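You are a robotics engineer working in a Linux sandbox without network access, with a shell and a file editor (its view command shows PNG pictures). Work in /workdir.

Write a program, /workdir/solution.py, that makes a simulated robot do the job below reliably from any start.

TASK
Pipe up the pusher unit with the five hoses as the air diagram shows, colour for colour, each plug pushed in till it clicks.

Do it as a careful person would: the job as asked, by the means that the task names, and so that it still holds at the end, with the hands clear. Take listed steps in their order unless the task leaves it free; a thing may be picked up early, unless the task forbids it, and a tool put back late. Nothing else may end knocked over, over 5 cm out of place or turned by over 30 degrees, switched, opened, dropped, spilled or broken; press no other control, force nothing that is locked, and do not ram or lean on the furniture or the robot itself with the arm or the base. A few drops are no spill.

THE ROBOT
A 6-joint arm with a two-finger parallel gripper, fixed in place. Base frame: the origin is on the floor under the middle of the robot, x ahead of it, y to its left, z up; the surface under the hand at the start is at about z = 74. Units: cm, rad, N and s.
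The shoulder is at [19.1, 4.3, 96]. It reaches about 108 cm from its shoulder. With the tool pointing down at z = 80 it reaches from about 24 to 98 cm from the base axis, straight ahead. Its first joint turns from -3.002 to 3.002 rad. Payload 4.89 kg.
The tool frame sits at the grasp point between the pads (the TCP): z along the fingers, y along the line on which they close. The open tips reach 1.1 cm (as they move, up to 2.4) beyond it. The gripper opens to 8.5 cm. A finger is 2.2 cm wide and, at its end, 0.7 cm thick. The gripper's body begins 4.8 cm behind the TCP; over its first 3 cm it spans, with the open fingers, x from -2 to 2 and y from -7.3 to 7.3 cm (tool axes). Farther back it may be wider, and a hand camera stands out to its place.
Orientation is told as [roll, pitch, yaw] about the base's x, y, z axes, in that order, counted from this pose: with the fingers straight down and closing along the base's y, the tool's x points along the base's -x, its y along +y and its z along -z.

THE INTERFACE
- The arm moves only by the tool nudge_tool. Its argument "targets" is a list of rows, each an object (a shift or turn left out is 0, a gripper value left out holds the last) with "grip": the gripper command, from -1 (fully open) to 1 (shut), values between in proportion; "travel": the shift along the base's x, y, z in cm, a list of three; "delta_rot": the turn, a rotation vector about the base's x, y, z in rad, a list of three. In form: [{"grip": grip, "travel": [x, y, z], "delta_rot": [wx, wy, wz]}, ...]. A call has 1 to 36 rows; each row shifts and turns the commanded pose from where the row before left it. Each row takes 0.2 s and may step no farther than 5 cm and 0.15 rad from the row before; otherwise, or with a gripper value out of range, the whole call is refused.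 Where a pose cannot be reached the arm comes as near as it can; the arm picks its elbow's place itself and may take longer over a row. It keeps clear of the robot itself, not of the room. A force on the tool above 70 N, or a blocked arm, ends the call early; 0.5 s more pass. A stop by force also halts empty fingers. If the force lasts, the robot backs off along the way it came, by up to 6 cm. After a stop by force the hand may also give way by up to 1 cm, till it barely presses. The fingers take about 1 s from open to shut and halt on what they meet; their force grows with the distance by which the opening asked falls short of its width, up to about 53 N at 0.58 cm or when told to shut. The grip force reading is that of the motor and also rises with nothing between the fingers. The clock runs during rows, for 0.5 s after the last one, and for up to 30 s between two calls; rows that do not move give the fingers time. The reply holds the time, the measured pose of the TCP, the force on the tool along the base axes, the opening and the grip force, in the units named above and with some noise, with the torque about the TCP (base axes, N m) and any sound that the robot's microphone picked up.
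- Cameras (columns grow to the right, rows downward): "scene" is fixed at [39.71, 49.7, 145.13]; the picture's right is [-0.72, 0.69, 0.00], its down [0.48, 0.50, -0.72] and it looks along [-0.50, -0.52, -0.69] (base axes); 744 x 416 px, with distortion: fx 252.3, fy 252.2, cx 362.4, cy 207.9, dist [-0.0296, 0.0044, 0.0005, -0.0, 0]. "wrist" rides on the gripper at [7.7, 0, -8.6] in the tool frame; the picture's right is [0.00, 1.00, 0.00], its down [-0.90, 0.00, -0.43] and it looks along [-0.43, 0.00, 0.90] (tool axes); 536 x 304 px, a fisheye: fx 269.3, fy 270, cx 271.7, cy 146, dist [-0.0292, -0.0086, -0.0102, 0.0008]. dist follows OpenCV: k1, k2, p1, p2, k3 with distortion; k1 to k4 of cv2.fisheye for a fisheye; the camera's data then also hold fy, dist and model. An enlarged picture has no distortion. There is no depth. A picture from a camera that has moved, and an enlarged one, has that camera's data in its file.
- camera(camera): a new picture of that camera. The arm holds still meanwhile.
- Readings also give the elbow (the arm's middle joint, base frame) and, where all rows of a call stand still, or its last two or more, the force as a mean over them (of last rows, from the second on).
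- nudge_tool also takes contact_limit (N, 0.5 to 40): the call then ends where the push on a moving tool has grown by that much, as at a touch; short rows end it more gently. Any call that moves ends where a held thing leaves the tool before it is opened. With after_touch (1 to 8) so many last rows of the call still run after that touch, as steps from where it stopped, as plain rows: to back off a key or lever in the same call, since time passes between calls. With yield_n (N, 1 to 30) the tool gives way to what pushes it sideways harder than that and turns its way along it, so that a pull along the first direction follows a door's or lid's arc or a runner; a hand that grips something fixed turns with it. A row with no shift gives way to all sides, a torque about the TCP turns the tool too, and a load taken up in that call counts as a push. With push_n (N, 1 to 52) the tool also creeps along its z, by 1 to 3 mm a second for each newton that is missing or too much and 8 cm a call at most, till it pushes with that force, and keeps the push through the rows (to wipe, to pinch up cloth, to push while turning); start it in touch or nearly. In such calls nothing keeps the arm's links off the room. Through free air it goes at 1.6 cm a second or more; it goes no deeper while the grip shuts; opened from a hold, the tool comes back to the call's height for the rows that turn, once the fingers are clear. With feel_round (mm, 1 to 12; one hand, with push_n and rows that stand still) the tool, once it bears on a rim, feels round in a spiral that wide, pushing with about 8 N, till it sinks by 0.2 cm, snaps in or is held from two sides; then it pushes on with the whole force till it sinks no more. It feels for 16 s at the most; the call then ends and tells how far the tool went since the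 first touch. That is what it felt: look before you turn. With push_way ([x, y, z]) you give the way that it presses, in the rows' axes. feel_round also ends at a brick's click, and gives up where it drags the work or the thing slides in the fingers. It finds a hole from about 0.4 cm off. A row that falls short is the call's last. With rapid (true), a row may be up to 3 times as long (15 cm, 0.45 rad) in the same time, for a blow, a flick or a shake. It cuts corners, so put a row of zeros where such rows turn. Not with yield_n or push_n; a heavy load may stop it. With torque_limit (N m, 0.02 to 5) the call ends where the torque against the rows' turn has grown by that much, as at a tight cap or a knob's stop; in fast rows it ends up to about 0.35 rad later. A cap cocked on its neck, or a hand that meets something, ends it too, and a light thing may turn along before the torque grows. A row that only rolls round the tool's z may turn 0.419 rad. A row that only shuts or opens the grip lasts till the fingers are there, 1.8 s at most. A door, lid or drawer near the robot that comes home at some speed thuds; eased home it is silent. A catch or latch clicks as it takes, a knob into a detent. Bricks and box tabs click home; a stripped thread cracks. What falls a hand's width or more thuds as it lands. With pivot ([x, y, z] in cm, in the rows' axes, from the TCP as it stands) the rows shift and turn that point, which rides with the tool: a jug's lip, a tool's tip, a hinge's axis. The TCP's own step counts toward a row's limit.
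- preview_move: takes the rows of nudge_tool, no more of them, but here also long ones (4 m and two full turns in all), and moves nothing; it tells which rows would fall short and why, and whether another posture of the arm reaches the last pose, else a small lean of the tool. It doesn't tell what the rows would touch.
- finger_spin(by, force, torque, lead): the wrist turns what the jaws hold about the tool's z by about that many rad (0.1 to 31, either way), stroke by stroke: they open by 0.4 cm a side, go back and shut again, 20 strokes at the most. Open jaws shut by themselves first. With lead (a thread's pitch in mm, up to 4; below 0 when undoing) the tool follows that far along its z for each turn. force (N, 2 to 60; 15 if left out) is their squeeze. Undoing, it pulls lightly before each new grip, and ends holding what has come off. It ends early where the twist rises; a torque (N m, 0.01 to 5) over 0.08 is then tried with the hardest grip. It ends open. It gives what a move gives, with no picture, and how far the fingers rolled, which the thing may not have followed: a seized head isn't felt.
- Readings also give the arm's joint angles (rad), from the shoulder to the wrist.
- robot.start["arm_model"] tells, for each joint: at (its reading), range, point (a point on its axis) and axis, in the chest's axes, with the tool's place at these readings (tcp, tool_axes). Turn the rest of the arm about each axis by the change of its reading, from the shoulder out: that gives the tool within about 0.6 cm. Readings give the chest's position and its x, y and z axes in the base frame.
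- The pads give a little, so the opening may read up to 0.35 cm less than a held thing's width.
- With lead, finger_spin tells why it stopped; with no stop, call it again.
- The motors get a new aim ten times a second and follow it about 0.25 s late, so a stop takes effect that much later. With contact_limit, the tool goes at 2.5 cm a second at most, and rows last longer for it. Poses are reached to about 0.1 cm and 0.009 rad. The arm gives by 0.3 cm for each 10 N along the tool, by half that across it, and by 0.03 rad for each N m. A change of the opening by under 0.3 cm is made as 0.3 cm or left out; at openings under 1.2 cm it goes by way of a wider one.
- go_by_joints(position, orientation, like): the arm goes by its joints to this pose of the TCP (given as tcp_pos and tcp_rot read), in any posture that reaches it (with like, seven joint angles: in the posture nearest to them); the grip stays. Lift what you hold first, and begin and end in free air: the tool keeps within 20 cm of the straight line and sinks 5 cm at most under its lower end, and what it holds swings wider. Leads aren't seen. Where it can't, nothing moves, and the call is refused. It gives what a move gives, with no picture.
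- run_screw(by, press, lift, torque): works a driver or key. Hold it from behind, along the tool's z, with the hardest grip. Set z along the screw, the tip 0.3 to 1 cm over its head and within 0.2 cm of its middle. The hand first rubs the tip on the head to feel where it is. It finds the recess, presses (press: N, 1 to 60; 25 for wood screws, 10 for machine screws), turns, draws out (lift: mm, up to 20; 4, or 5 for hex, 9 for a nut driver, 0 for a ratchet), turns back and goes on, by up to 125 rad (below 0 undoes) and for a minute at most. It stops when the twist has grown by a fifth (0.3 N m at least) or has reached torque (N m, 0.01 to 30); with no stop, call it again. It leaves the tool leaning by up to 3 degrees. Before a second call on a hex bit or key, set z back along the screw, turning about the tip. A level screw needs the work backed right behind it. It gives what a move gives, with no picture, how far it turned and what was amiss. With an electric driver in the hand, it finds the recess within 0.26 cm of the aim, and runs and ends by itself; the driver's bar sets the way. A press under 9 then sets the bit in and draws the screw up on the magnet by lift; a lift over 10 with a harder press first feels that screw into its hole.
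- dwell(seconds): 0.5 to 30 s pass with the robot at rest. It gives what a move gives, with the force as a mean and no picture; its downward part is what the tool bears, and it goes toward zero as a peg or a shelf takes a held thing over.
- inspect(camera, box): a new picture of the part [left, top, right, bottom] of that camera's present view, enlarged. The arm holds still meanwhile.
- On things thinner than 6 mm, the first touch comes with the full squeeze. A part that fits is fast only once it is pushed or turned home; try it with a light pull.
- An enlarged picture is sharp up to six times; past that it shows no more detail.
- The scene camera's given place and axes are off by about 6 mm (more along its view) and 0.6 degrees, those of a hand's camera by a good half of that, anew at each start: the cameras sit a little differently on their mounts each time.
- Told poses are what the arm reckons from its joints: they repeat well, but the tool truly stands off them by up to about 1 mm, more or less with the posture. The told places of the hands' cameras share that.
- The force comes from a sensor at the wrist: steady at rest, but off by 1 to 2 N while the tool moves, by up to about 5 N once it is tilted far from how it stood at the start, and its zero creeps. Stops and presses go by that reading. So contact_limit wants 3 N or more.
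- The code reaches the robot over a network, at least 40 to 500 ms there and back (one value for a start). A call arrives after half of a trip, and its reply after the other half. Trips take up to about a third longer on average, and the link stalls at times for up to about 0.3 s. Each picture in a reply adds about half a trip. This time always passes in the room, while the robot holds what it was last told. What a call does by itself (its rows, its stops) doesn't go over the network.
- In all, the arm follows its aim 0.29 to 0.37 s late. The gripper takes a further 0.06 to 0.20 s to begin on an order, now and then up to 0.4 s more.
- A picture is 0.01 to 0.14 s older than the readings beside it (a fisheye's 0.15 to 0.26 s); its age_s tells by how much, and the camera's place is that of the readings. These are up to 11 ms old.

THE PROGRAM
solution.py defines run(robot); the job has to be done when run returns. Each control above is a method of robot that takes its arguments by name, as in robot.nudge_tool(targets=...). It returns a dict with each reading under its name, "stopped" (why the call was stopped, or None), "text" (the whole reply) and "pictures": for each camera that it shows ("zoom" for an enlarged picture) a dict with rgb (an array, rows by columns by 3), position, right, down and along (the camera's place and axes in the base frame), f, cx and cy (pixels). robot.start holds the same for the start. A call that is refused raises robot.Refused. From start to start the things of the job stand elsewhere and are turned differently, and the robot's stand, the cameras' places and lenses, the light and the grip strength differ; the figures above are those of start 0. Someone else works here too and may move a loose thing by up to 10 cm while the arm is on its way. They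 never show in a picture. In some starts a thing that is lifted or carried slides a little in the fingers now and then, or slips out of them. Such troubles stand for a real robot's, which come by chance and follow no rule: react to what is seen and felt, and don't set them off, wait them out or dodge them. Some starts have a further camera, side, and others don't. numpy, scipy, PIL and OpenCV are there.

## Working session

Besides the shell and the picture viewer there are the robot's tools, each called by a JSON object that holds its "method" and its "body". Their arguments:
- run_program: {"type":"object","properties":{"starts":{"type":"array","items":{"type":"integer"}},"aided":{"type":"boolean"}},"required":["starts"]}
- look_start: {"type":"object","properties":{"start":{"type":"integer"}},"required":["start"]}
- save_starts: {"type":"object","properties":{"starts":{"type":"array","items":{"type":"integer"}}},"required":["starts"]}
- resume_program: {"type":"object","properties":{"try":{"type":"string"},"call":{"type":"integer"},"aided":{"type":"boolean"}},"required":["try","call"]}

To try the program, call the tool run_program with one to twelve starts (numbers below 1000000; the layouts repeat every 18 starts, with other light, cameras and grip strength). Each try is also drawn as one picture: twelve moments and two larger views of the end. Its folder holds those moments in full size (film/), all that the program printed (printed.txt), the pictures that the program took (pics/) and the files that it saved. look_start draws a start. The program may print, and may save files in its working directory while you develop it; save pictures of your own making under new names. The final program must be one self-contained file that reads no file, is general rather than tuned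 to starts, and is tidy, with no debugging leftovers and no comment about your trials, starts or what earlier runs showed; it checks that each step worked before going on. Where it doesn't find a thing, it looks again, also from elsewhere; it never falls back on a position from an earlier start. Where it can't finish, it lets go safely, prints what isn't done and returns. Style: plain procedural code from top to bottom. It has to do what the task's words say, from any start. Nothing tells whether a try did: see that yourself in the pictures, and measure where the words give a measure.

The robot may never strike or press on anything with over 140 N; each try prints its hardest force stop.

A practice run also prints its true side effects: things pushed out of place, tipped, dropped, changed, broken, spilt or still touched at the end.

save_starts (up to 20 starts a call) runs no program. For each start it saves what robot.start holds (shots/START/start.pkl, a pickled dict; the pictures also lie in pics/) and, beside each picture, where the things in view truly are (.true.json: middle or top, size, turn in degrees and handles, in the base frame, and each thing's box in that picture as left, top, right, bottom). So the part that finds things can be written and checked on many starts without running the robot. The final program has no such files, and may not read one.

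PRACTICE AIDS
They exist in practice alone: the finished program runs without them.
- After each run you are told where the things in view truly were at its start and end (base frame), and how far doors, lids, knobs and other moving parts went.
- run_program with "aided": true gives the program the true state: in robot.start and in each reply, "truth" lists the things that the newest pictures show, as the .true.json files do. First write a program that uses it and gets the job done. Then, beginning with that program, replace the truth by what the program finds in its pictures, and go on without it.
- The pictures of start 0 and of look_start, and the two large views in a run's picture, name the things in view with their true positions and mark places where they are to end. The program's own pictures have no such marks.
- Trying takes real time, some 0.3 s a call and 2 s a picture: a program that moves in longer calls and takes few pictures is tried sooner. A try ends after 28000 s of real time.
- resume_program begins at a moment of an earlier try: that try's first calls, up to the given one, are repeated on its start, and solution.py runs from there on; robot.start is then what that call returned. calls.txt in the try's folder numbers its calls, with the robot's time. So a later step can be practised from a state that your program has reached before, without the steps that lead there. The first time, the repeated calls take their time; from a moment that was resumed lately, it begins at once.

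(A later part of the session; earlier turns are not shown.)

View /workdir/tmp/m_scene0.png

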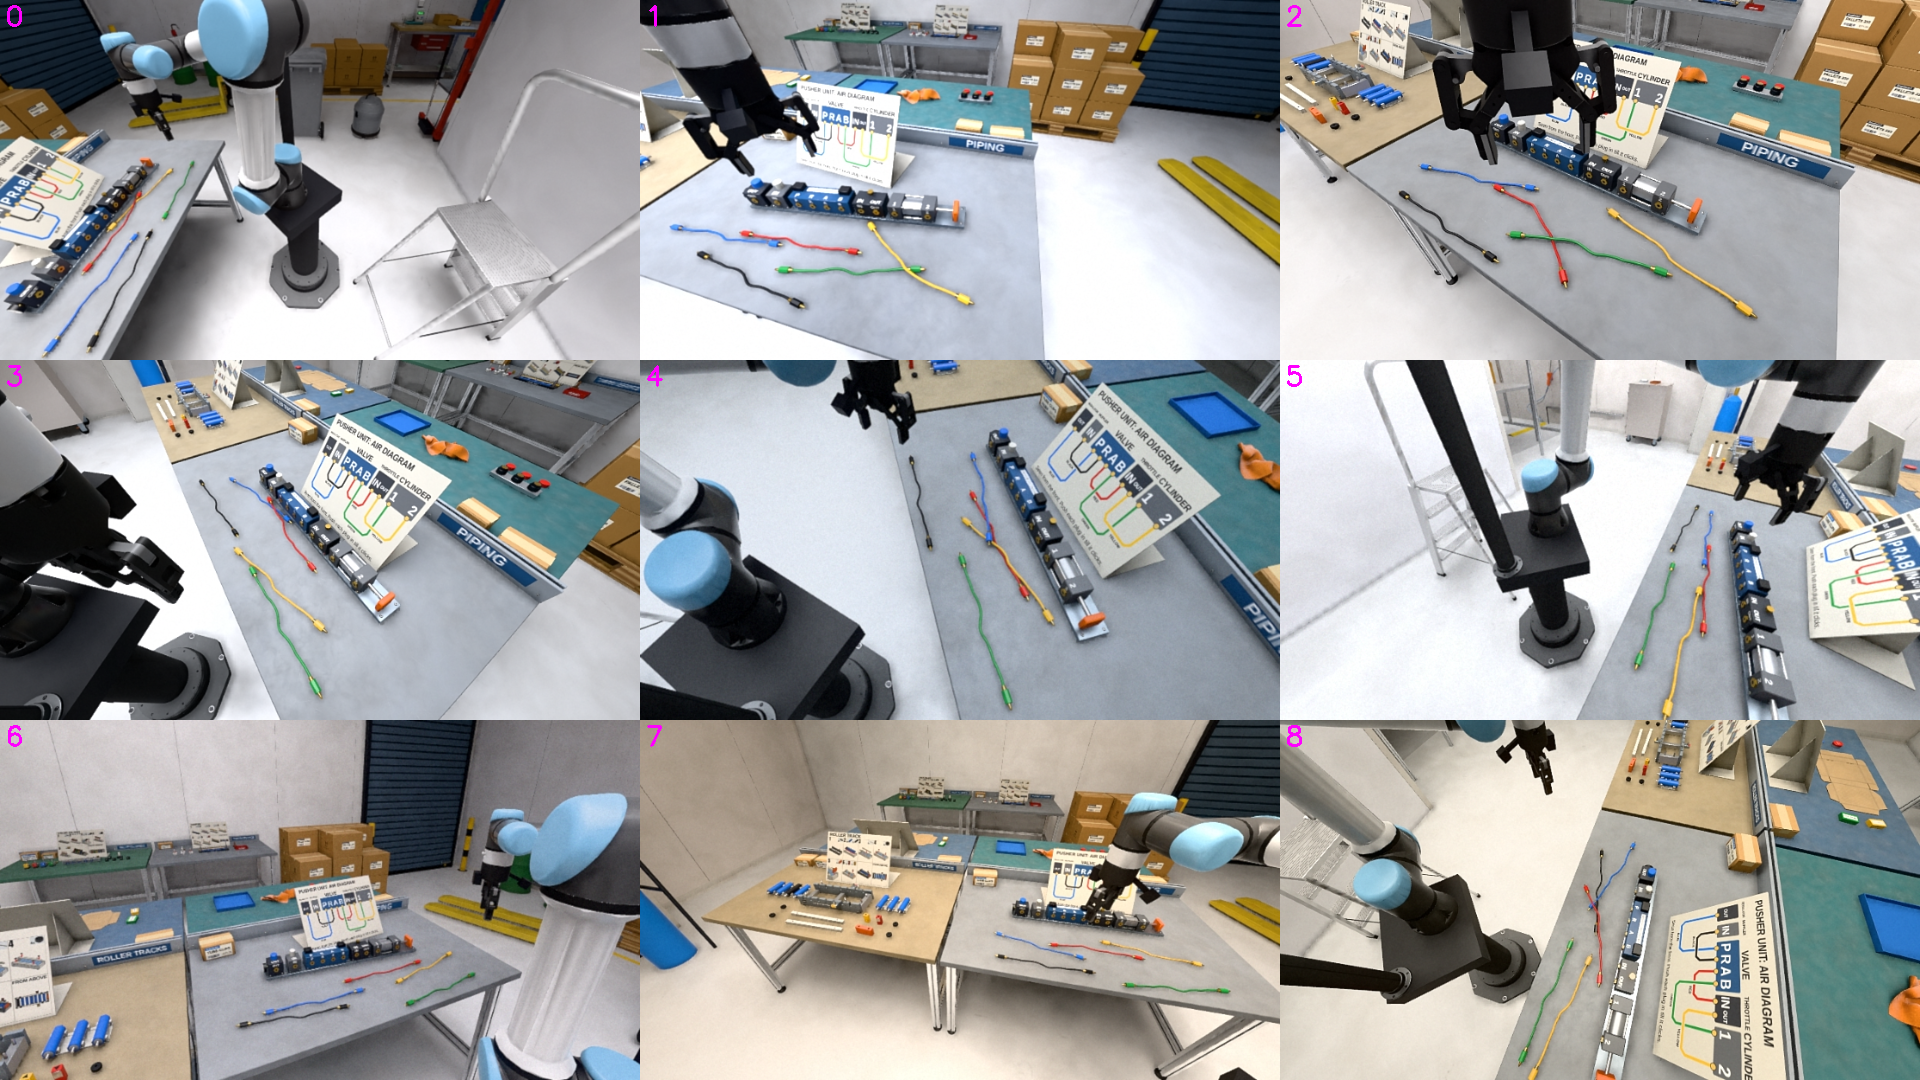

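View /workdir/tmp/m_scene1.png

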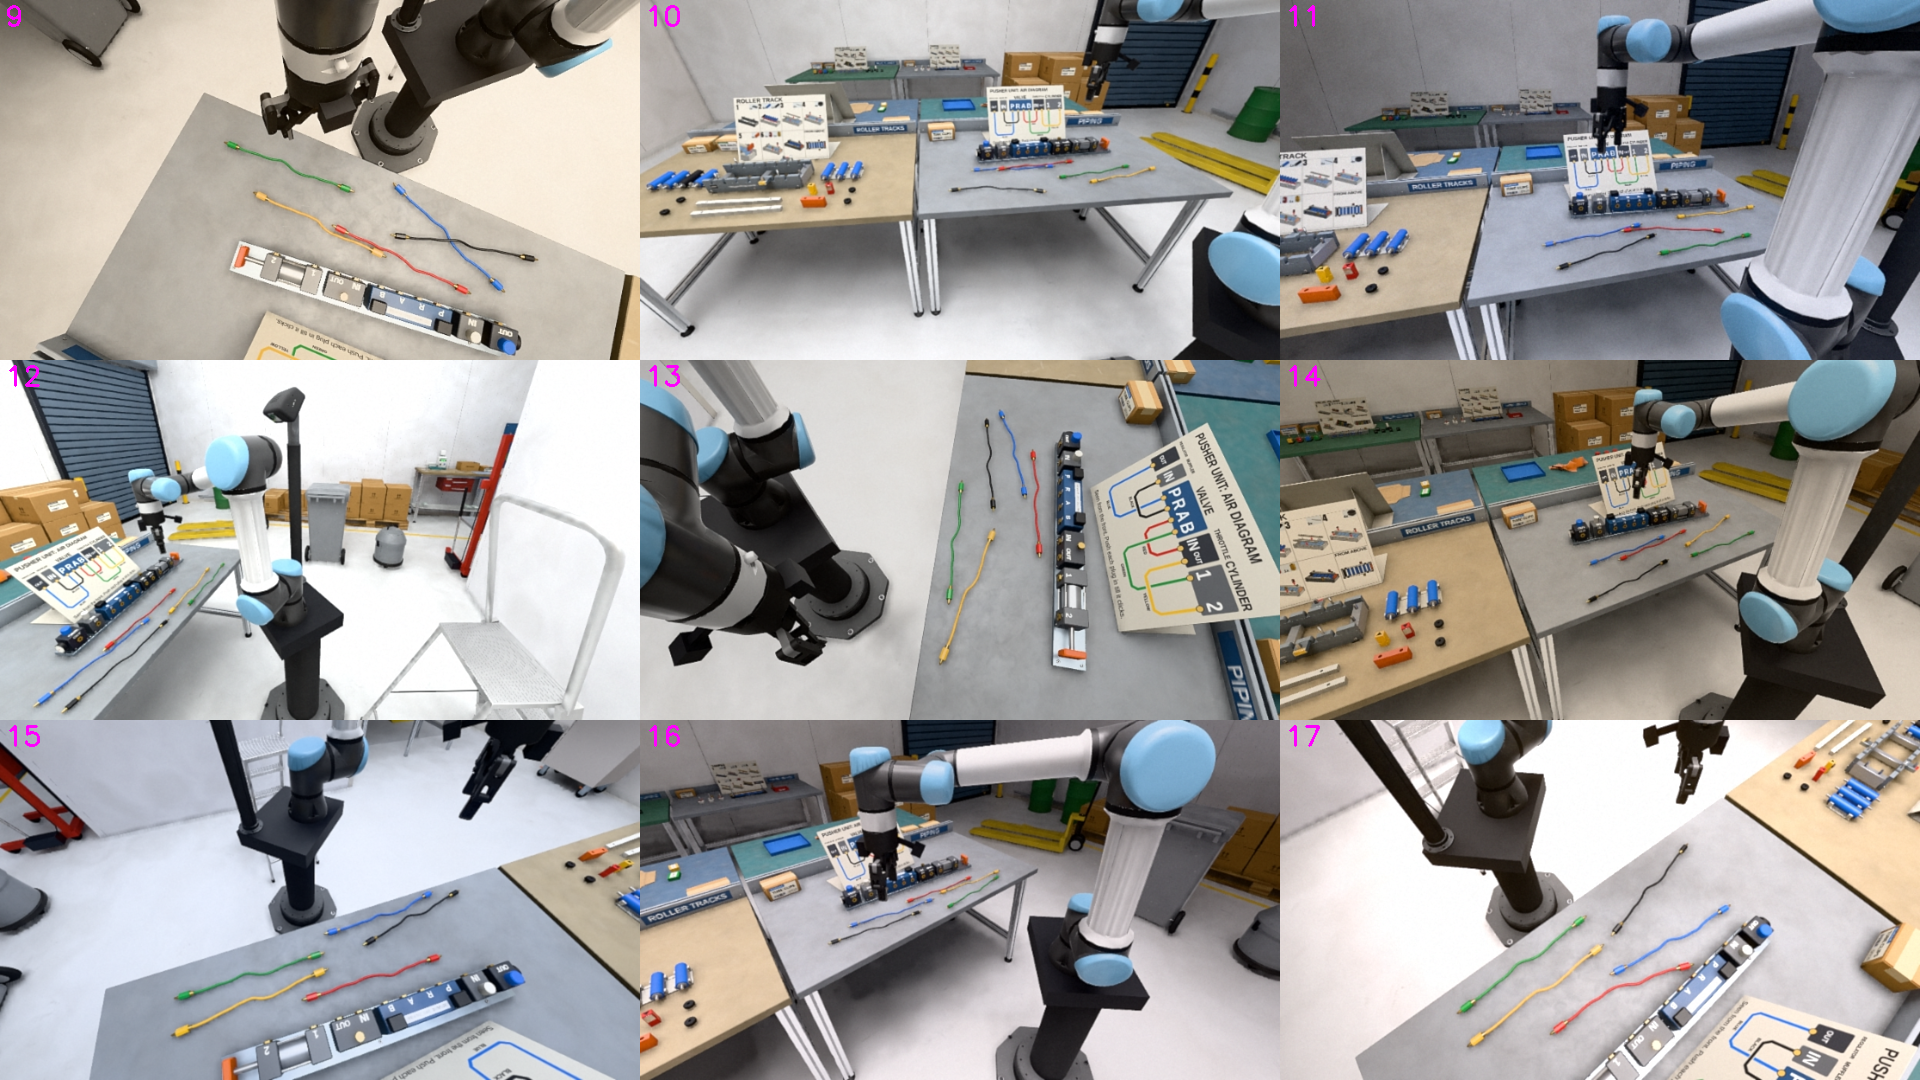

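View /workdir/tmp/m_wrist0.png

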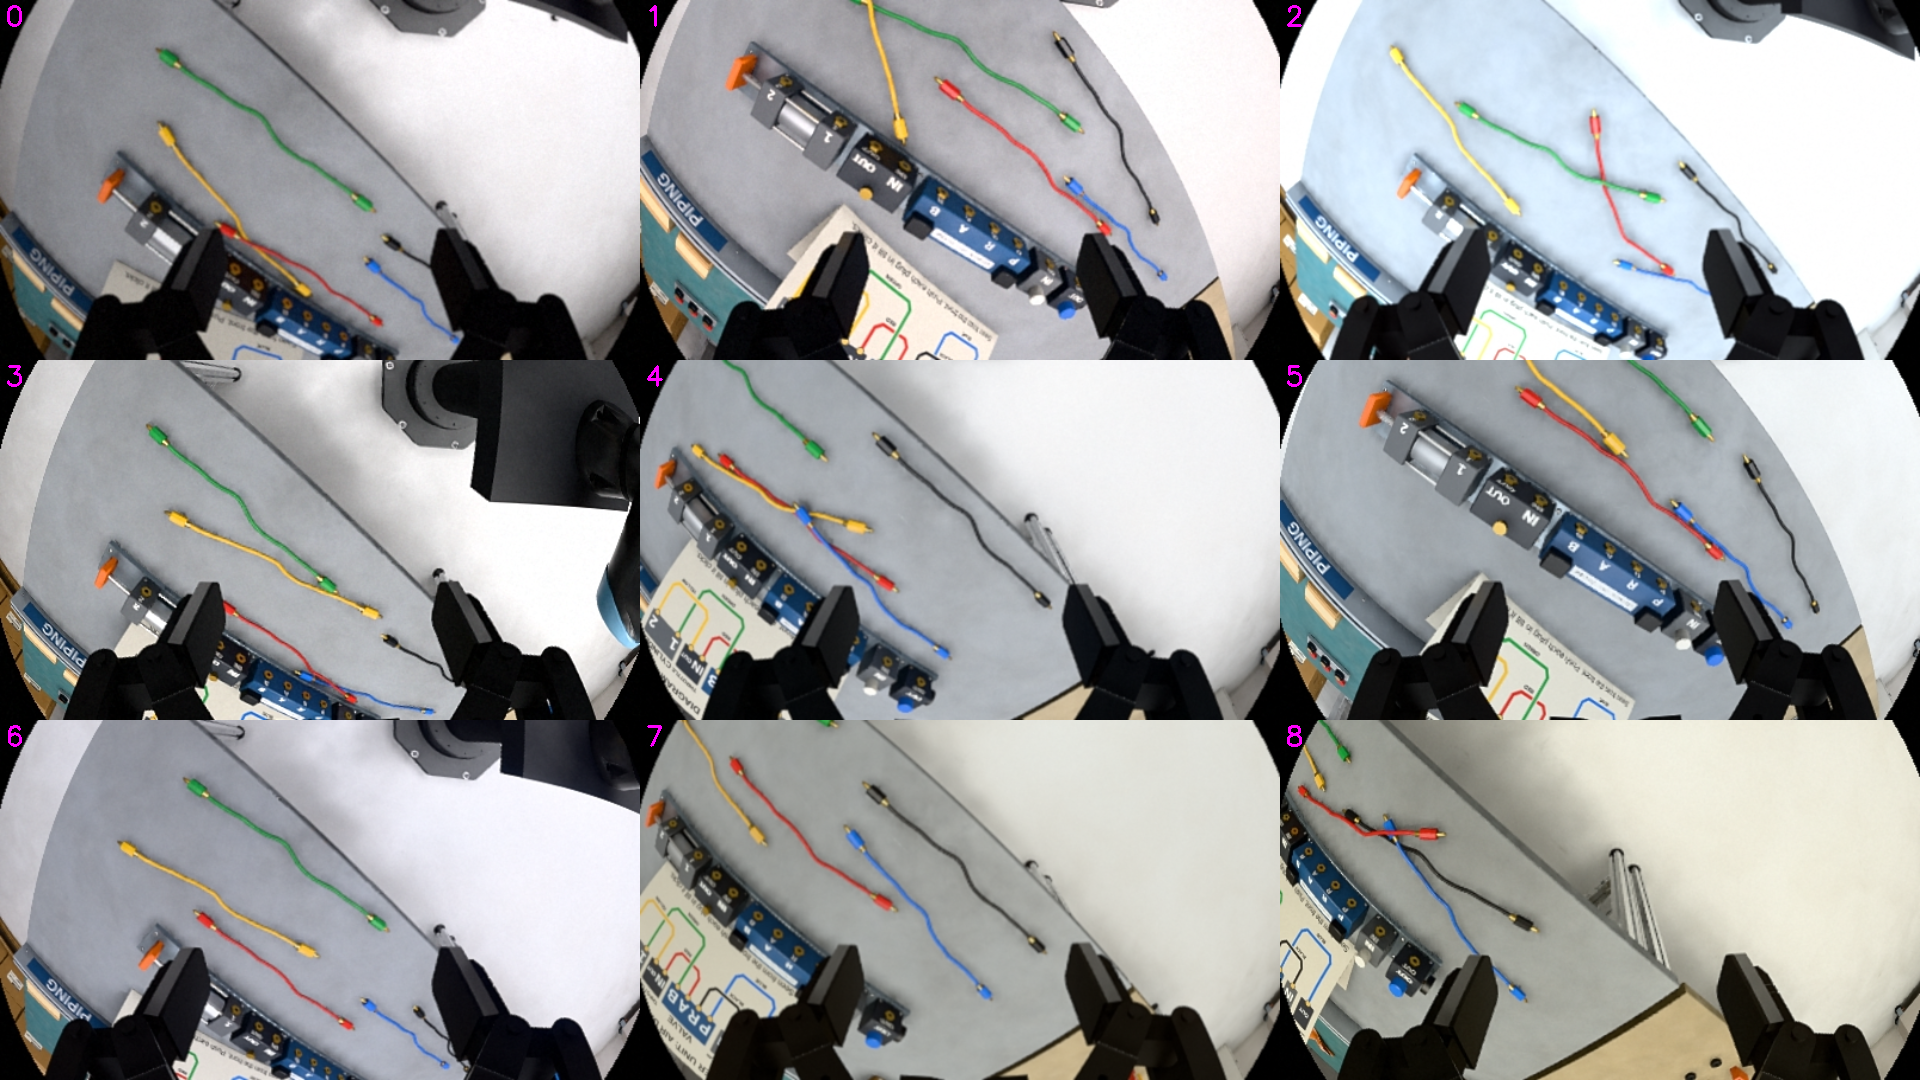

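```bash
cd /workdir; python3 - <<'E'
import json
for s in [2,3,4]:
    for c in ['scene']:
        for t in json.load(open(f'/workdir/shots/{s}/pics/000_{c}.true.json'))['things']:
            print(s,t)
E
```

```text
2 {'name': 'blue hose', 'centre': [70.4, -30.7, 74.4], 'corners': [[63.9, -43.8, 74.7], [77.0, -17.6, 74.7], [77.0, -17.6, 74.7], [63.9, -43.8, 74.7]], 'top_z': 74.7, 'box': [176, 193, 282, 217]}
2 {'name': 'blue hose plug', 'centre': [77.9, -15.7, 74.7], 'size': [1.6, 1.6, 4.7], 'yaw': -26.0, 'tilt': 90, 'foot_top_z': [73.7, 75.8], 'box': [161, 189, 177, 197]}
2 {'name': 'blue hose plug', 'centre': [63.0, -45.7, 74.7], 'size': [1.6, 1.6, 4.7], 'yaw': -27.0, 'tilt': 90, 'foot_top_z': [73.7, 75.8], 'box': [282, 213, 301, 221]}
2 {'name': 'black hose', 'centre': [55.2, -24.2, 74.4], 'corners': [[65.6, -14.0, 74.7], [65.6, -14.0, 74.7], [44.8, -34.6, 74.7], [44.8, -34.6, 74.7]], 'top_z': 74.7, 'box': [148, 228, 237, 291]}
2 {'name': 'black hose plug', 'centre': [67.1, -12.5, 74.7], 'size': [1.6, 1.6, 4.7], 'yaw': -45.0, 'tilt': 90, 'foot_top_z': [73.7, 75.8], 'box': [138, 220, 151, 231]}
2 {'name': 'black hose plug', 'centre': [43.3, -36.1, 74.7], 'size': [1.6, 1.6, 4.7], 'yaw': -45.0, 'tilt': 90, 'foot_top_z': [73.7, 75.8], 'box': [235, 289, 254, 304]}
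2 {'name': 'red hose', 'centre': [51.4, -46.4, 74.6], 'corners': [[63.2, -38.5, 74.7], [63.2, -38.5, 74.7], [37.7, -50.5, 74.7], [37.7, -50.5, 74.7]], 'top_z': 75.1, 'box': [260, 220, 328, 309]}
2 {'name': 'red hose plug', 'centre': [64.7, -37.0, 74.7], 'size': [1.6, 1.6, 4.7], 'yaw': -45.0, 'tilt': 90, 'foot_top_z': [73.7, 75.8], 'box': [247, 212, 262, 223]}
2 {'name': 'red hose plug', 'centre': [35.5, -50.7, 74.7], 'size': [1.6, 1.6, 4.7], 'yaw': 96.0, 'tilt': 90, 'foot_top_z': [73.7, 75.8], 'box': [324, 308, 335, 333]}
2 {'name': 'green hose', 'centre': [41.3, -56.5, 74.7], 'corners': [[33.9, -69.1, 74.7], [47.5, -43.3, 74.9], [47.5, -43.3, 74.9], [33.9, -69.1, 74.7]], 'top_z': 75.0, 'box': [284, 271, 431, 311]}
2 {'name': 'green hose plug', 'centre': [48.2, -41.3, 74.8], 'size': [1.6, 1.6, 4.7], 'yaw': -28.0, 'tilt': 86, 'foot_top_z': [73.6, 76.0], 'box': [262, 267, 285, 276]}
2 {'name': 'green hose plug', 'centre': [32.7, -70.8, 74.7], 'size': [1.6, 1.6, 4.7], 'yaw': -35.0, 'tilt': 90, 'foot_top_z': [73.7, 75.8], 'box': [430, 307, 457, 320]}
2 {'name': 'yellow hose', 'centre': [36.0, -74.2, 74.4], 'corners': [[48.3, -66.2, 74.7], [48.3, -66.2, 74.7], [23.9, -82.3, 74.7], [23.9, -82.3, 74.7]], 'top_z': 74.7, 'box': [395, 251, 529, 350]}
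2 {'name': 'yellow hose plug', 'centre': [50.1, -65.0, 74.7], 'size': [1.6, 1.6, 4.7], 'yaw': -57.0, 'tilt': 90, 'foot_top_z': [73.7, 75.8], 'box': [379, 240, 397, 254]}
2 {'name': 'yellow hose plug', 'centre': [22.1, -83.5, 74.7], 'size': [1.6, 1.6, 4.7], 'yaw': -57.0, 'tilt': 90, 'foot_top_z': [73.7, 75.8], 'box': [526, 345, 556, 369]}
3 {'name': 'blue hose', 'centre': [62.9, -32.4, 74.4], 'corners': [[55.0, -44.7, 74.7], [69.8, -19.5, 74.7], [69.8, -19.5, 74.7], [55.0, -44.7, 74.7]], 'top_z': 74.7, 'box': [273, 139, 330, 179]}
3 {'name': 'blue hose plug', 'centre': [70.8, -17.6, 74.7], 'size': [1.6, 1.6, 4.7], 'yaw': -26.0, 'tilt': 90, 'foot_top_z': [73.7, 75.8], 'box': [266, 135, 274, 141]}
3 {'name': 'blue hose plug', 'centre': [53.7, -46.4, 74.8], 'size': [1.6, 1.6, 4.7], 'yaw': -36.0, 'tilt': 91, 'foot_top_z': [73.7, 75.8], 'box': [329, 179, 340, 189]}
3 {'name': 'black hose', 'centre': [55.2, -18.5, 74.4], 'corners': [[45.6, -29.5, 74.7], [64.9, -7.6, 74.7], [64.9, -7.6, 74.7], [45.6, -29.5, 74.7]], 'top_z': 74.7, 'box': [236, 144, 271, 194]}
3 {'name': 'black hose plug', 'centre': [66.3, -6.0, 74.7], 'size': [1.6, 1.6, 4.7], 'yaw': -41.0, 'tilt': 90, 'foot_top_z': [73.7, 75.8], 'box': [231, 138, 238, 146]}
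3 {'name': 'black hose plug', 'centre': [44.1, -31.1, 74.7], 'size': [1.6, 1.6, 4.7], 'yaw': -41.0, 'tilt': 90, 'foot_top_z': [73.7, 75.8], 'box': [269, 194, 278, 205]}
3 {'name': 'red hose', 'centre': [48.8, -47.3, 74.5], 'corners': [[60.2, -38.2, 74.9], [60.2, -38.2, 74.9], [38.1, -57.2, 74.7], [38.1, -57.2, 74.7]], 'top_z': 74.9, 'box': [315, 165, 358, 233]}
3 {'name': 'red hose plug', 'centre': [61.9, -36.9, 74.8], 'size': [1.6, 1.6, 4.7], 'yaw': -60.0, 'tilt': 87, 'foot_top_z': [73.6, 76.0], 'box': [310, 158, 317, 166]}
3 {'name': 'red hose plug', 'centre': [36.7, -58.8, 74.7], 'size': [1.6, 1.6, 4.7], 'yaw': -43.0, 'tilt': 90, 'foot_top_z': [73.7, 75.8], 'box': [356, 232, 368, 247]}
3 {'name': 'green hose', 'centre': [20.0, -53.7, 74.4], 'corners': [[30.4, -43.5, 74.7], [30.4, -43.5, 74.7], [9.6, -64.0, 74.7], [9.6, -64.0, 74.7]], 'top_z': 74.7, 'box': [297, 250, 362, 366]}
3 {'name': 'green hose plug', 'centre': [31.9, -42.0, 74.7], 'size': [1.6, 1.6, 4.7], 'yaw': -45.0, 'tilt': 90, 'foot_top_z': [73.7, 75.8], 'box': [289, 237, 299, 251]}
3 {'name': 'green hose plug', 'centre': [8.1, -65.5, 74.7], 'size': [1.6, 1.6, 4.7], 'yaw': -45.0, 'tilt': 90, 'foot_top_z': [73.7, 75.8], 'box': [358, 364, 375, 392]}
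3 {'name': 'yellow hose', 'centre': [29.0, -49.5, 74.4], 'corners': [[21.8, -62.2, 74.7], [36.4, -36.9, 74.7], [36.4, -36.9, 74.7], [21.8, -62.2, 74.7]], 'top_z': 74.7, 'box': [281, 225, 364, 301]}
3 {'name': 'yellow hose plug', 'centre': [37.4, -35.0, 74.7], 'size': [1.6, 1.6, 4.7], 'yaw': -30.0, 'tilt': 90, 'foot_top_z': [73.7, 75.8], 'box': [271, 216, 284, 227]}
3 {'name': 'yellow hose plug', 'centre': [20.7, -64.0, 74.7], 'size': [1.6, 1.6, 4.7], 'yaw': -30.0, 'tilt': 90, 'foot_top_z': [73.7, 75.8], 'box': [362, 299, 381, 316]}
4 {'name': 'blue hose', 'centre': [67.0, -25.5, 74.9], 'corners': [[78.5, -16.6, 74.7], [78.5, -16.6, 74.7], [54.7, -33.4, 75.6], [54.7, -33.4, 75.6]], 'top_z': 75.6, 'box': [387, 116, 406, 198]}
4 {'name': 'blue hose plug', 'centre': [80.2, -15.2, 74.7], 'size': [1.6, 1.6, 4.7], 'yaw': -51.0, 'tilt': 90, 'foot_top_z': [73.7, 75.8], 'box': [384, 106, 391, 117]}
4 {'name': 'blue hose plug', 'centre': [52.8, -34.5, 75.7], 'size': [1.6, 1.6, 4.7], 'yaw': 113.0, 'tilt': 93, 'foot_top_z': [74.5, 76.9], 'box': [402, 197, 409, 215]}
4 {'name': 'black hose', 'centre': [56.2, -10.0, 74.4], 'corners': [[67.0, -0.1, 74.7], [67.0, -0.1, 74.7], [45.5, -19.9, 74.7], [45.5, -19.9, 74.7]], 'top_z': 74.7, 'box': [315, 120, 336, 204]}
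4 {'name': 'black hose plug', 'centre': [68.6, 1.3, 74.7], 'size': [1.6, 1.6, 4.7], 'yaw': -47.0, 'tilt': 90, 'foot_top_z': [73.7, 75.8], 'box': [313, 110, 319, 121]}
4 {'name': 'black hose plug', 'centre': [43.9, -21.3, 74.7], 'size': [1.6, 1.6, 4.7], 'yaw': -47.0, 'tilt': 90, 'foot_top_z': [73.7, 75.8], 'box': [332, 203, 340, 221]}
4 {'name': 'red hose', 'centre': [54.2, -36.0, 74.4], 'corners': [[44.9, -47.2, 74.7], [63.7, -24.9, 74.7], [63.7, -24.9, 74.7], [44.9, -47.2, 74.7]], 'top_z': 74.7, 'box': [389, 162, 443, 260]}
4 {'name': 'red hose plug', 'centre': [65.0, -23.2, 74.7], 'size': [1.6, 1.6, 4.7], 'yaw': -40.0, 'tilt': 90, 'foot_top_z': [73.7, 75.8], 'box': [383, 149, 392, 163]}
4 {'name': 'red hose plug', 'centre': [43.5, -48.9, 74.7], 'size': [1.6, 1.6, 4.7], 'yaw': -40.0, 'tilt': 90, 'foot_top_z': [73.7, 75.8], 'box': [441, 259, 453, 279]}
4 {'name': 'green hose', 'centre': [32.1, -43.1, 74.4], 'corners': [[21.8, -53.4, 74.7], [42.4, -32.8, 74.7], [42.4, -32.8, 74.7], [21.8, -53.4, 74.7]], 'top_z': 74.7, 'box': [376, 239, 424, 377]}
4 {'name': 'green hose plug', 'centre': [44.0, -31.3, 74.7], 'size': [1.6, 1.6, 4.7], 'yaw': -45.0, 'tilt': 90, 'foot_top_z': [73.7, 75.8], 'box': [370, 222, 380, 241]}
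4 {'name': 'green hose plug', 'centre': [20.3, -54.9, 74.7], 'size': [1.6, 1.6, 4.7], 'yaw': -45.0, 'tilt': 90, 'foot_top_z': [73.7, 75.8], 'box': [420, 376, 433, 405]}
4 {'name': 'yellow hose', 'centre': [49.2, -41.8, 74.8], 'corners': [[42.0, -54.4, 74.7], [54.7, -28.3, 74.7], [54.7, -28.3, 74.7], [42.0, -54.4, 74.7]], 'top_z': 75.0, 'box': [386, 192, 470, 287]}
4 {'name': 'yellow hose plug', 'centre': [55.4, -26.3, 74.7], 'size': [1.6, 1.6, 4.7], 'yaw': -18.0, 'tilt': 90, 'foot_top_z': [73.7, 75.8], 'box': [373, 181, 387, 194]}
4 {'name': 'yellow hose plug', 'centre': [40.7, -56.2, 74.7], 'size': [1.6, 1.6, 4.7], 'yaw': -37.0, 'tilt': 90, 'foot_top_z': [73.7, 75.8], 'box': [467, 286, 482, 307]}
```

```bash
cd /workdir; cat > solution.py <<'E'
import numpy as np, pickle
from scipy.spatial.transform import Rotation as Rot
R0=np.diag([-1.,1,-1])
def pose(r): return np.array(r['tcp_pos']), Rot.from_euler('xyz',r['tcp_rot'])
def run(robot):
    st={'r':robot.start}
    def go(p,rpy,grip=-1):
        p0,q0=pose(st['r'])
        q1=rpy
        d=np.array(p)-p0; w=(q1*q0.inv()).as_rotvec()
        n=int(max(1,np.ceil(np.linalg.norm(d)/4),np.ceil(np.linalg.norm(w)/0.12)))
        st['r']=robot.nudge_tool(targets=[dict(grip=grip,travel=list(d/n),delta_rot=list(w/n))]*n)
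        print(st['r']['text'], list(st['r']['pictures']))
    print(robot.start['truth'])
    c=np.array([65.1,-45.2,74]); yaw=-np.pi/4
    f=np.array([np.cos(yaw),np.sin(yaw),0]); l=np.array([-f[1],f[0],0]); z=np.array([0,0,1.])
    def Q(pitch): return Rot.from_euler('xyz',[0,pitch,yaw])
    k=0
    def snap(box=None):
        nonlocal k
        r=robot.camera(camera='wrist') if box is None else robot.inspect(camera='wrist',box=box)
        print(k,r['text']); 
        pickle.dump(r,open(f'snap{k}.pkl','wb')); k+=1
    go(c-f*20+z*35,Q(-0.7)); snap(); snap([168,0,368,150]);snap([100,0,436,200])
    go(c-f*15+z*35,Q(0)); snap()
    for s in (-20,0,20):
        go(c-f*12+z*12+l*s,Q(-0.4)); snap(); snap([168,40,368,190])
    go(c-f*10+z*6+l*0,Q(0)); snap(); snap([168,100,368,250])
    go(c-f*10+z*20+l*0,Q(0));
    go([46.7,-29.8,80],Q(0)); snap(); snap([168,100,368,250])
E
```

```text
(no output)
```

{"method": "run_program", "body": {"starts": [0], "aided": true}}

```text
start 0: the program ran to its end; ended at 23 s after 22 calls; force stops 0; side effects: none; picture: runs/003_start0/film.png
truly, at the start (base frame, cm): blue hose middle [71.0, -16.7, 74.4]; blue hose plug middle [83.7, -5.7, 74.7], turned -49.0 degrees; blue hose plug middle [58.4, -27.7, 74.7], turned -49.0 degrees; black hose middle [64.4, -12.1, 74.4]; black hose plug middle [75.1, 0.8, 74.7], turned -39.0 degrees; black hose plug middle [53.8, -25.1, 74.7], turned -39.0 degrees; red hose middle [61.7, -37.1, 74.5]; red hose plug middle [73.5, -25.2, 74.7], turned -49.0 degrees; red hose plug middle [51.5, -50.3, 74.8], turned -41.0 degrees; green hose middle [36.0, -42.7, 74.4]; green hose plug middle [46.7, -29.8, 74.7], turned -39.0 degrees; green hose plug middle [25.4, -55.7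, 74.7], turned -39.0 degrees; yellow hose middle [50.4, -48.5, 74.4]; yellow hose plug middle [64.0, -38.8, 74.7], turned -52.0 degrees; yellow hose plug middle [36.1, -57.3, 74.7], turned -61.0 degrees; pusher unit middle [65.1, -45.2, 78.8], turned -135.0 degrees
truly, at the end (base frame, cm): blue hose middle [71.0, -16.7, 74.4]; blue hose plug middle [83.7, -5.7, 74.7], turned -49.0 degrees; blue hose plug middle [58.4, -27.7, 74.7], turned -49.0 degrees; black hose middle [64.4, -12.1, 74.4]; black hose plug middle [75.1, 0.8, 74.7], turned -39.0 degrees; black hose plug middle [53.8, -25.1, 74.7], turned -39.0 degrees; red hose middle [61.7, -37.1, 74.5]; red hose plug middle [73.5, -25.2, 74.7], turned -49.0 degrees; red hose plug middle [51.5, -50.3, 74.8], turned -41.0 degrees; green hose middle [36.0, -42.7, 74.4]; green hose plug middle [46.7, -29.8, 74.7], turned -39.0 degrees; green hose plug middle [25.4, -55.7, 74.7], turned -39.0 degrees; yellow hose middle [50.4, -48.5, 74.4]; yellow hose plug middle [64.0, -38.8, 74.7], turned -52.0 degrees; yellow hose plug middle [36.1, -57.3, 74.7], turned -61.0 degrees; pusher unit middle [65.1, -45.2, 78.8], turned -135.0 degrees
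 0.02, 95.98]
chest axes: [[1.0, -0.0001, 0.0], [0.0001, 1.0, 0.0], [0.0, 0.0, 1.0]] []
4 taken
5 2.39 times; it has an f, cx and cy of its own
time: 12.1
tcp_pos: [56.65, -36.65, 86.01]
tcp_rot: [-0.005, -0.4, -0.783]
contact_force: [0.7, 0.5, -1.5]
ft_torque: [-0.11, 0.04, -0.04]
width: 8.52
grasp_force: 0.1
joint angles: [-0.85, 0.424, 0.0, 2.032, 2.855, 1.552, -0.061]
elbow: [18.11, -12.7, 134.7]
joints allow a turn about the tool's z of: [2.967, -2.967]
chest position: [-0.01, 0.02, 95.98]
chest axes: [[1.0, 0.0001, 0.0], [-0.0001, 1.0, 0.0], [0.0, 0.0, 1.0]] []
6 taken
7 2.39 times; it has an f, cx and cy of its own
time: 14.9
tcp_pos: [70.81, -22.54, 86.02]
tcp_rot: [0.0, -0.398, -0.787]
contact_force: [1.4, 0.7, -0.8]
ft_torque: [-0.11, 0.15, -0.1]
width: 8.52
grasp_force: 0.0
joint angles: [-0.49, 0.541, 0.0, 1.819, 2.742, 1.684, 0.276]
elbow: [25.59, -9.68, 132.4]
joints allow a turn about the tool's z of: [2.793, -3.316]
chest position: [0.0, 0.03, 95.98]
chest axes: [[1.0, 0.0001, -0.0001], [-0.0001, 1.0, 0.0], [0.0001, 0.0, 1.0]] []
8 taken
9 2.39 times; it has an f, cx and cy of its own
time: 18.0
tcp_pos: [57.99, -38.16, 80.05]
tcp_rot: [0.0, 0.002, -0.785]
contact_force: [0.6, 0.3, 0.0]
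ft_torque: [-0.03, 0.07, 0.0]
width: 8.52
grasp_force: 0.0
joint angles: [-0.843, 0.609, 0.0, 1.707, 2.316, 1.571, -0.058]
elbow: [22.7, -17.69, 130.9]
joints allow a turn about the tool's z of: [2.967, -2.967]
chest position: [-0.01, 0.02, 95.98]
chest axes: [[1.0, -0.0001, 0.0], [0.0001, 1.0, 0.0], [0.0, 0.0, 1.0]] []
10 taken
11 2.39 times; it has an f, cx and cy of its own
time: 20.5
tcp_pos: [58.02, -38.06, 94.0]
tcp_rot: [0.0, 0.0, -0.784]
contact_force: [0.6, 0.1, -0.3]
ft_torque: [-0.02, 0.08, -0.02]
width: 8.52
grasp_force: 0.0
joint angles: [-0.841, 0.424, 0.0, 1.581, 2.005, 1.571, -0.058]
elbow: [18.2, -12.57, 134.7]
joints allow a turn about the tool's z of: [2.967, -2.967]
chest position: [-0.01, 0.02, 95.98]
chest axes: [[1.0, 0.0, 0.0], [0.0, 1.0, 0.0], [0.0, 0.0, 1.0]] []
time: 22.4
tcp_pos: [46.72, -29.83, 79.96]
tcp_rot: [0.002, -0.002, -0.792]
contact_force: [0.6, -0.3, 0.4]
ft_torque: [0.05, 0.09, 0.0]
width: 8.52
grasp_force: 0.1
joint angles: [-0.902, 0.368, 0.0, 2.136, 2.505, 1.567, -0.11]
elbow: [16.0, -11.6, 135.69]
joints allow a turn about the tool's z of: [3.142, -2.793]
chest position: [-0.01, 0.02, 95.98]
chest axes: [[1.0, 0.0, 0.0], [0.0, 1.0, 0.0], [0.0, 0.0, 1.0]] []
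12 taken
13 2.39 times; it has an f, cx and cy of its own
```

```bash
cd /workdir; ls -R runs/003_start0; head -c 5000 runs/003_start0/printed.txt; cat runs/003_start0/calls.txt | cut -c1-200; cat runs/003_start0/pics/*zoom*.json | head -c 1500
```

```text
runs/003_start0:
calls.txt
film
film.png
pics
printed.txt
snap0.pkl
snap1.pkl
snap10.pkl
snap11.pkl
snap12.pkl
snap13.pkl
snap2.pkl
snap3.pkl
snap4.pkl
snap5.pkl
snap6.pkl
snap7.pkl
snap8.pkl
snap9.pkl
solution.py

runs/003_start0/film:
00_0s.png
01_0s.png
02_6s.png
03_6s.png
04_12s.png
05_12s.png
06_18s.png
07_18s.png
08_23s.png
09_23s.png
10_23s.png
11_23s.png

runs/003_start0/pics:
000_scene.json
000_scene.png
000_wrist.json
000_wrist.png
002_wrist.json
002_wrist.png
003_zoom.json
003_zoom.png
004_zoom.json
004_zoom.png
007_wrist.json
007_wrist.png
009_wrist.json
009_wrist.png
010_zoom.json
010_zoom.png
013_wrist.json
013_wrist.png
014_zoom.json
014_zoom.png
016_wrist.json
016_wrist.png
017_zoom.json
017_zoom.png
020_wrist.json
020_wrist.png
021_zoom.json
021_zoom.png
024_wrist.json
024_wrist.png
025_zoom.json
025_zoom.png
[{'name': 'blue hose', 'centre': [71.0, -16.7, 74.4], 'corners': [[82.1, -7.2, 74.7], [82.1, -7.2, 74.7], [60.0, -26.3, 74.7], [60.0, -26.3, 74.7]], 'top_z': 74.7}, {'name': 'blue hose plug', 'centre': [83.7, -5.7, 74.7], 'size': [1.6, 1.6, 4.7], 'yaw': -49.0, 'tilt': 90, 'foot_top_z': [73.7, 75.8]}, {'name': 'blue hose plug', 'centre': [58.4, -27.7, 74.7], 'size': [1.6, 1.6, 4.7], 'yaw': -49.0, 'tilt': 90, 'foot_top_z': [73.7, 75.8]}, {'name': 'black hose', 'centre': [64.4, -12.1, 74.4], 'corners': [[55.1, -23.4, 74.7], [73.7, -0.9, 74.7], [73.7, -0.9, 74.7], [55.1, -23.4, 74.7]], 'top_z': 74.7}, {'name': 'black hose plug', 'centre': [75.1, 0.8, 74.7], 'size': [1.6, 1.6, 4.7], 'yaw': -39.0, 'tilt':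 90, 'foot_top_z': [73.7, 75.8]}, {'name': 'black hose plug', 'centre': [53.8, -25.1, 74.7], 'size': [1.6, 1.6, 4.7], 'yaw': -39.0, 'tilt': 90, 'foot_top_z': [73.7, 75.8]}, {'name': 'red hose', 'centre': [61.7, -37.1, 74.5], 'corners': [[52.7, -48.6, 74.9], [71.8, -26.6, 74.7], [71.8, -26.6, 74.7], [52.7, -48.6, 74.9]], 'top_z': 74.9}, {'name': 'red hose plug', 'centre': [73.5, -25.2, 74.7], 'size': [1.6, 1.6, 4.7], 'yaw': -49.0, 'tilt': 90, 'foot_top_z': [73.7, 75.8]}, {'name': 'red hose plug', 'centre': [51.5, -50.3, 74.8], 'size': [1.6, 1.6, 4.7], 'yaw': -41.0, 'tilt': 88, 'foot_top_z': [73.6, 75.9]}, {'name': 'green hose', 'centre': [36.0, -42.7, 74.4], 'corners': [[26.8, -54.0, 74.7], [45.3, -31.5, 74.7], [45.3, -31.5, 74.7], [26.8, -54.0, 74.7]], 'top_z': 74.7}, {'name': 'green hose plug', 'centre': [46.7, -29.8, 74.7], 'size': [1.6, 1.6, 4.7], 'yaw': -39.0, 'tilt': 90, 'foot_top_z': [73.7, 75.8]}, {'name': 'green hose plug', 'centre': [25.4, -55.7, 74.7], 'size': [1.6, 1.6, 4.7], 'yaw': -39.0, 'tilt': 90, 'foot_top_z': [73.7, 75.8]}, {'name': 'yellow hose', 'centre': [50.4, -48.5, 74.4], 'corners': [[62.3, -40.1, 74.7], [62.3, -40.1, 74.7], [38.0, -56.3, 74.7], [38.0, -56.3, 74.7]], 'top_z': 74.7}, {'name': 'yellow hose plug', 'centre': [64.0, -38.8, 74.7], 'size': [1.6, 1.6, 4.7], 'yaw': -52.0, 'tilt': 90, 'foot_top_z': [73.7, 75.8]}, {'name': 'yellow hose plug', 'centre': [36.1, -57.3, 74.7], 'size': [1.6, 1.6, 4.7], 'yaw': -61.0, 'tilt': 90, 'foot_top_z': [73.7, 75.8]}, {'name': 'pusher unit', 'centre': [65.1, -45.2, 78.8], 'size': [68.6, 7.6, 9.6], 'yaw': -135.0, 'tilt': 0, 'foot_top_z': [74.0, 83.6]}]
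time: 2.6
tcp_pos: [50.97, -31.07, 109.04]
tcp_rot: [0.0, -0.698, -0.787]
contact_force: [1.6, 1.2, -1.8]
ft_torque: [-0.23, 0.08, -0.19]
width: 8.52
grasp_force: 0.0
joint angles: [-0.88, -0.14, 0.0, 2.157, 2.712, 1.511, -0.072]
elbow: [2.79, 4.99, 138.1]
joints allow a turn about the tool's z of: [3.142, -2.967]
chest position: [-0.01, 0.02, 95.98]
chest axes: [[1.0, 0.0, 0.0], [0.0, 1.0, 0.0], [0.0, 0.0, 1.0]] []
0 taken
1 2.24 times; it has an f, cx and cy of its own
2 1.16 times; it has an f, cx and cy of its own
time: 6.1
tcp_pos: [54.43, -34.59, 108.89]
tcp_rot: [0.005, 0.0, -0.787]
contact_force: [0.7, 0.1, -0.5]
ft_torque: [-0.01, 0.09, 0.0]
width: 8.52
grasp_force: 0.1
joint angles: [-0.848, 0.213, 0.0, 1.471, 1.684, 1.566, -0.061]
elbow: [12.48, -6.3, 137.5]
joints allow a turn about the tool's z of: [2.967, -2.967]
chest position: [0.0, 0.01, 95.98]
chest axes: [[1.0, 0.0, -0.0001], [0.0, 1.0, 0.0001], [0.0001, -0.0001, 1.0]] []
3 taken
time: 9.1
tcp_pos: [42.52, -50.95, 86.08]
tcp_rot: [0.0, -0.401, -0.782]
contact_force: [1.0, 0.8, -1.0]
ft_torque: [-0.14, 0.12, -0.07]
width: 8.52
grasp_force: 0.0
joint angles: [-1.232, 0.417, 0.0, 2.028, 2.81, 1.4, -0.417]
elbow: [12.42, -16.0, 134.91]
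joints allow a turn about the tool's z of: [3.316, -2.618]
chest position: [-0.01, 0.02, 95.98]
chest axes: [[1.0, -0.0001, 0.0], [0.0001, 1.0, 0.0], [0.0, 0.0, 1.0]] []
4 taken
5 2.39 times; it has an f, cx and cy of its own
time: 12.1
tcp_pos: [56.65, -36.65, 86.01]
tcp_rot: [-0.005, -0.4, -0.783]
contact_force: [0.7, 0.5, -1.5]
ft_torque: [-0.11, 0.04, -0.04]
width: 8.52
grasp_force: 0.1
joint angles: [-0.85, 0.424, 0.0, 2.032, 2.855, 1.552, -0.061]
elbow: [18.11, -12.7, 134.7]
joints allow a turn about the tool's z of: [2.967, -2.967]
chest position: [-0.01, 0.02, 95.98]
chest axes: [[1.0, 0.0001, 0.0], [-0.0001, 1.0, 0.0], [0.0, 0.0, 1.0]] []
6 taken
7 2.39 times; it has an f, cx and cy of its own
time: 14.9
tcp_pos: [70.81, -22.54, 86.02]
tcp_rot: [0.0, -0.398, -0.787]
contact_force: [1.4, 0.7, -0.8]
ft_torque: [-0.11, 0.15, -0.1]
width: 8.52
grasp_force: 0.0
joint angles: [-0.49, 0.541, 0.0, 1.819, 2.742, 1.684, 0.276]
elbow: [25.59, -9.68, 132.4]
joints allow a turn about the tool's z of: [2.793, -3.316]
chest position: [0.0, 0.03, 95.98]
chest axes: [[1.0, 0.0001, -0.0001], [-0.0001, 1.0, 0.0], [0.0001, 0.0, 1.0]] []
8 taken
9 2.39 times; it has an f, cx and cy of its own
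time: 18.0
tcp_pos: [57.99, -38.16, 80.05]
tcp_rot: [0.0, 0.002, -0.785]
contact_force: [0.6, 0.3, 0.0]
ft_torque: [-0.03, 0.07, 0.0]
width: 8.52
grasp_force: 0.0
joint angles: [-0.843, 0.609, 0.0, 1.707, 2.316, 1.571, -0.058]
elbo1 2.6 s nudge_tool
2 2.9 s camera
3 3.4 s inspect
4 3.8 s inspect
5 6.1 s nudge_tool
6 6.5 s camera
7 9.1 s nudge_tool
8 9.4 s camera
9 9.8 s inspect
10 12.1 s nudge_tool
11 12.4 s camera
12 12.8 s inspect
13 14.9 s nudge_tool
14 15.2 s camera
15 15.6 s inspect
16 18.0 s nudge_tool
17 18.3 s camera
18 18.7 s inspect
19 20.5 s nudge_tool
20 22.4 s nudge_tool
21 22.7 s camera
22 23.1 s inspect
{"position": [42.83, -23.09, 110.7], "right": [0.7071, 0.7071, 0.0017], "down": [0.293, -0.2953, 0.9094], "along": [0.6435, -0.6425, -0.416], "f": 602.3, "cx": 279.0, "cy": 459.2, "age_s": 0.253}{"position": [42.82, -23.09, 110.7], "right": [0.7071, 0.7071, 0.0016], "down": [0.2931, -0.2953, 0.9094], "along": [0.6435, -0.6425, -0.416], "f": 311.2, "cx": 276.6, "cy": 347.6, "age_s": 0.258}{"position": [35.14, -43.61, 91.06], "right": [0.7054, 0.7088, 0.0002], "down": [0.4708, -0.4688, 0.7474], "along": [0.5298, -0.5272, -0.6644], "f": 642.4, "cx": 279.0, "cy": 354.3, "age_s": 0.23}{"position": [49.28, -29.34, 90.97], "right": [0.7068, 0.7074, -0.0022], "down": [0.4713, -0.4685, 0.7473], "along": [0.5276, -0.5292, -0.6645], "f": 642.4, "cx": 279.0, "cy": 354.3, "age_s": 0.249}{"position": [63.4, -15.3, 91.04], "right": [0.708, 0.7062, 0.0035], "down": [0.4683, -0.4732, 0.7462], "along": [0.5286, -0.5266, -0.6658], "f": 642.4, "cx": 279.0, "cy": 354.3, "age_s": 0.254}{"position": [52.54, -32.8, 88.69], "right": [0.7062, 0.708, 0.0004], "down": [0.6395, -0.6382, 0.4286], "along": [0.3038, -0.3023, -0.9035], "f": 644.0, "cx": 279.0, "cy": 186.9, "age_s": 0.256}{"position":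 [41.32, -24.45, 88.62], "right": [0.7122, 0.702, 0.0027], "down": [0.6333, -0.6442, 0.4291], "along": [0.3029, -0.3039, -0.9033], "f": 644.0, "cx": 279.0, "cy": 186.9, "age_s": 0.261}
```

View /workdir/runs/003_start0/film.png

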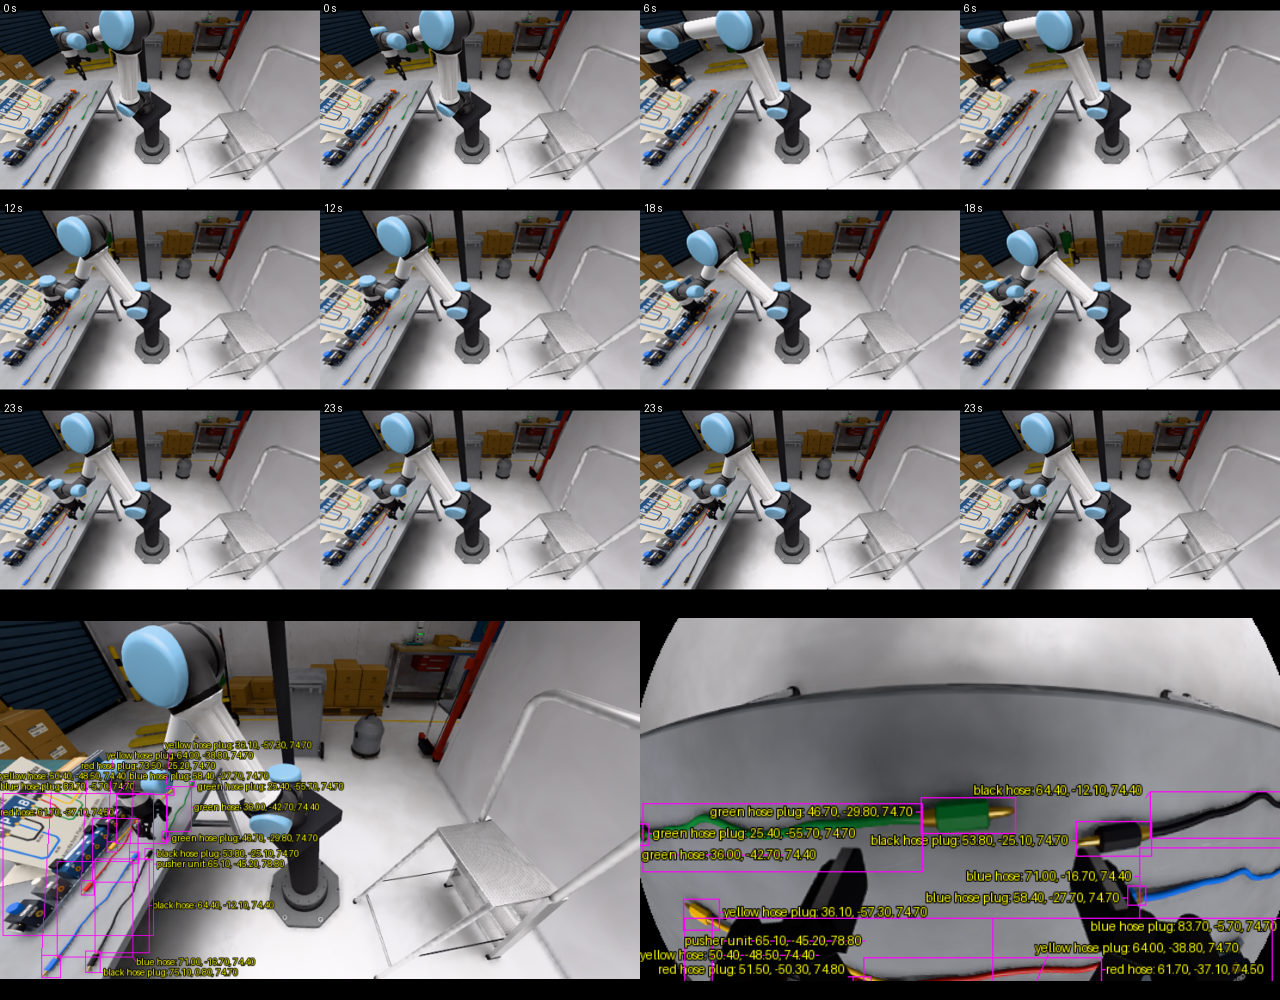

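```bash
cd /workdir; cat > tmp/sheet.py <<'E'
import sys, numpy as np, cv2
def sheet(files,out,cols=3,w=640,h=None,flip=False):
    ims=[]
    for f in files:
        im=cv2.imread(f) if isinstance(f,str) else f
        if flip: im=im[::-1,::-1]
        s=w/im.shape[1]
        im=cv2.resize(im,None,fx=s,fy=s,interpolation=cv2.INTER_CUBIC)
        im=np.ascontiguousarray(im)
        if isinstance(f,str): cv2.putText(im,f.split('/')[-1],(5,18),0,0.55,(255,0,255),2)
        ims.append(im)
    rows=[]
    for i in range(0,len(ims),cols):
        r=ims[i:i+cols]; H=max(a.shape[0] for a in r)
        r=[np.pad(a,((0,H-a.shape[0]),(0,w-a.shape[1]),(0,0))) for a in r]
        while len(r)<cols: r.append(np.zeros((H,w,3),np.uint8))
        rows.append(np.hstack(r))
    cv2.imwrite(out,np.vstack(rows))
if __name__=='__main__':
    a=sys.argv
    sheet(a[5:],a[1],int(a[2]),int(a[3]),flip=a[4]=='1')
E
python3 tmp/sheet.py tmp/s.png 3 640 1 $(ls runs/003_start0/pics/*.png | tail -n +3); python3 -c "
import cv2,glob
for f in sorted(glob.glob('runs/003_start0/pics/*.png')): print(f,cv2.imread(f).shape)"
```

```text
runs/003_start0/pics/000_scene.png (416, 744, 3)
runs/003_start0/pics/000_wrist.png (304, 536, 3)
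runs/003_start0/pics/002_wrist.png (304, 536, 3)
runs/003_start0/pics/003_zoom.png (536, 536, 3)
runs/003_start0/pics/004_zoom.png (536, 536, 3)
runs/003_start0/pics/007_wrist.png (304, 536, 3)
runs/003_start0/pics/009_wrist.png (304, 536, 3)
runs/003_start0/pics/010_zoom.png (536, 536, 3)
runs/003_start0/pics/013_wrist.png (304, 536, 3)
runs/003_start0/pics/014_zoom.png (536, 536, 3)
runs/003_start0/pics/016_wrist.png (304, 536, 3)
runs/003_start0/pics/017_zoom.png (536, 536, 3)
runs/003_start0/pics/020_wrist.png (304, 536, 3)
runs/003_start0/pics/021_zoom.png (536, 536, 3)
runs/003_start0/pics/024_wrist.png (304, 536, 3)
runs/003_start0/pics/025_zoom.png (536, 536, 3)
```

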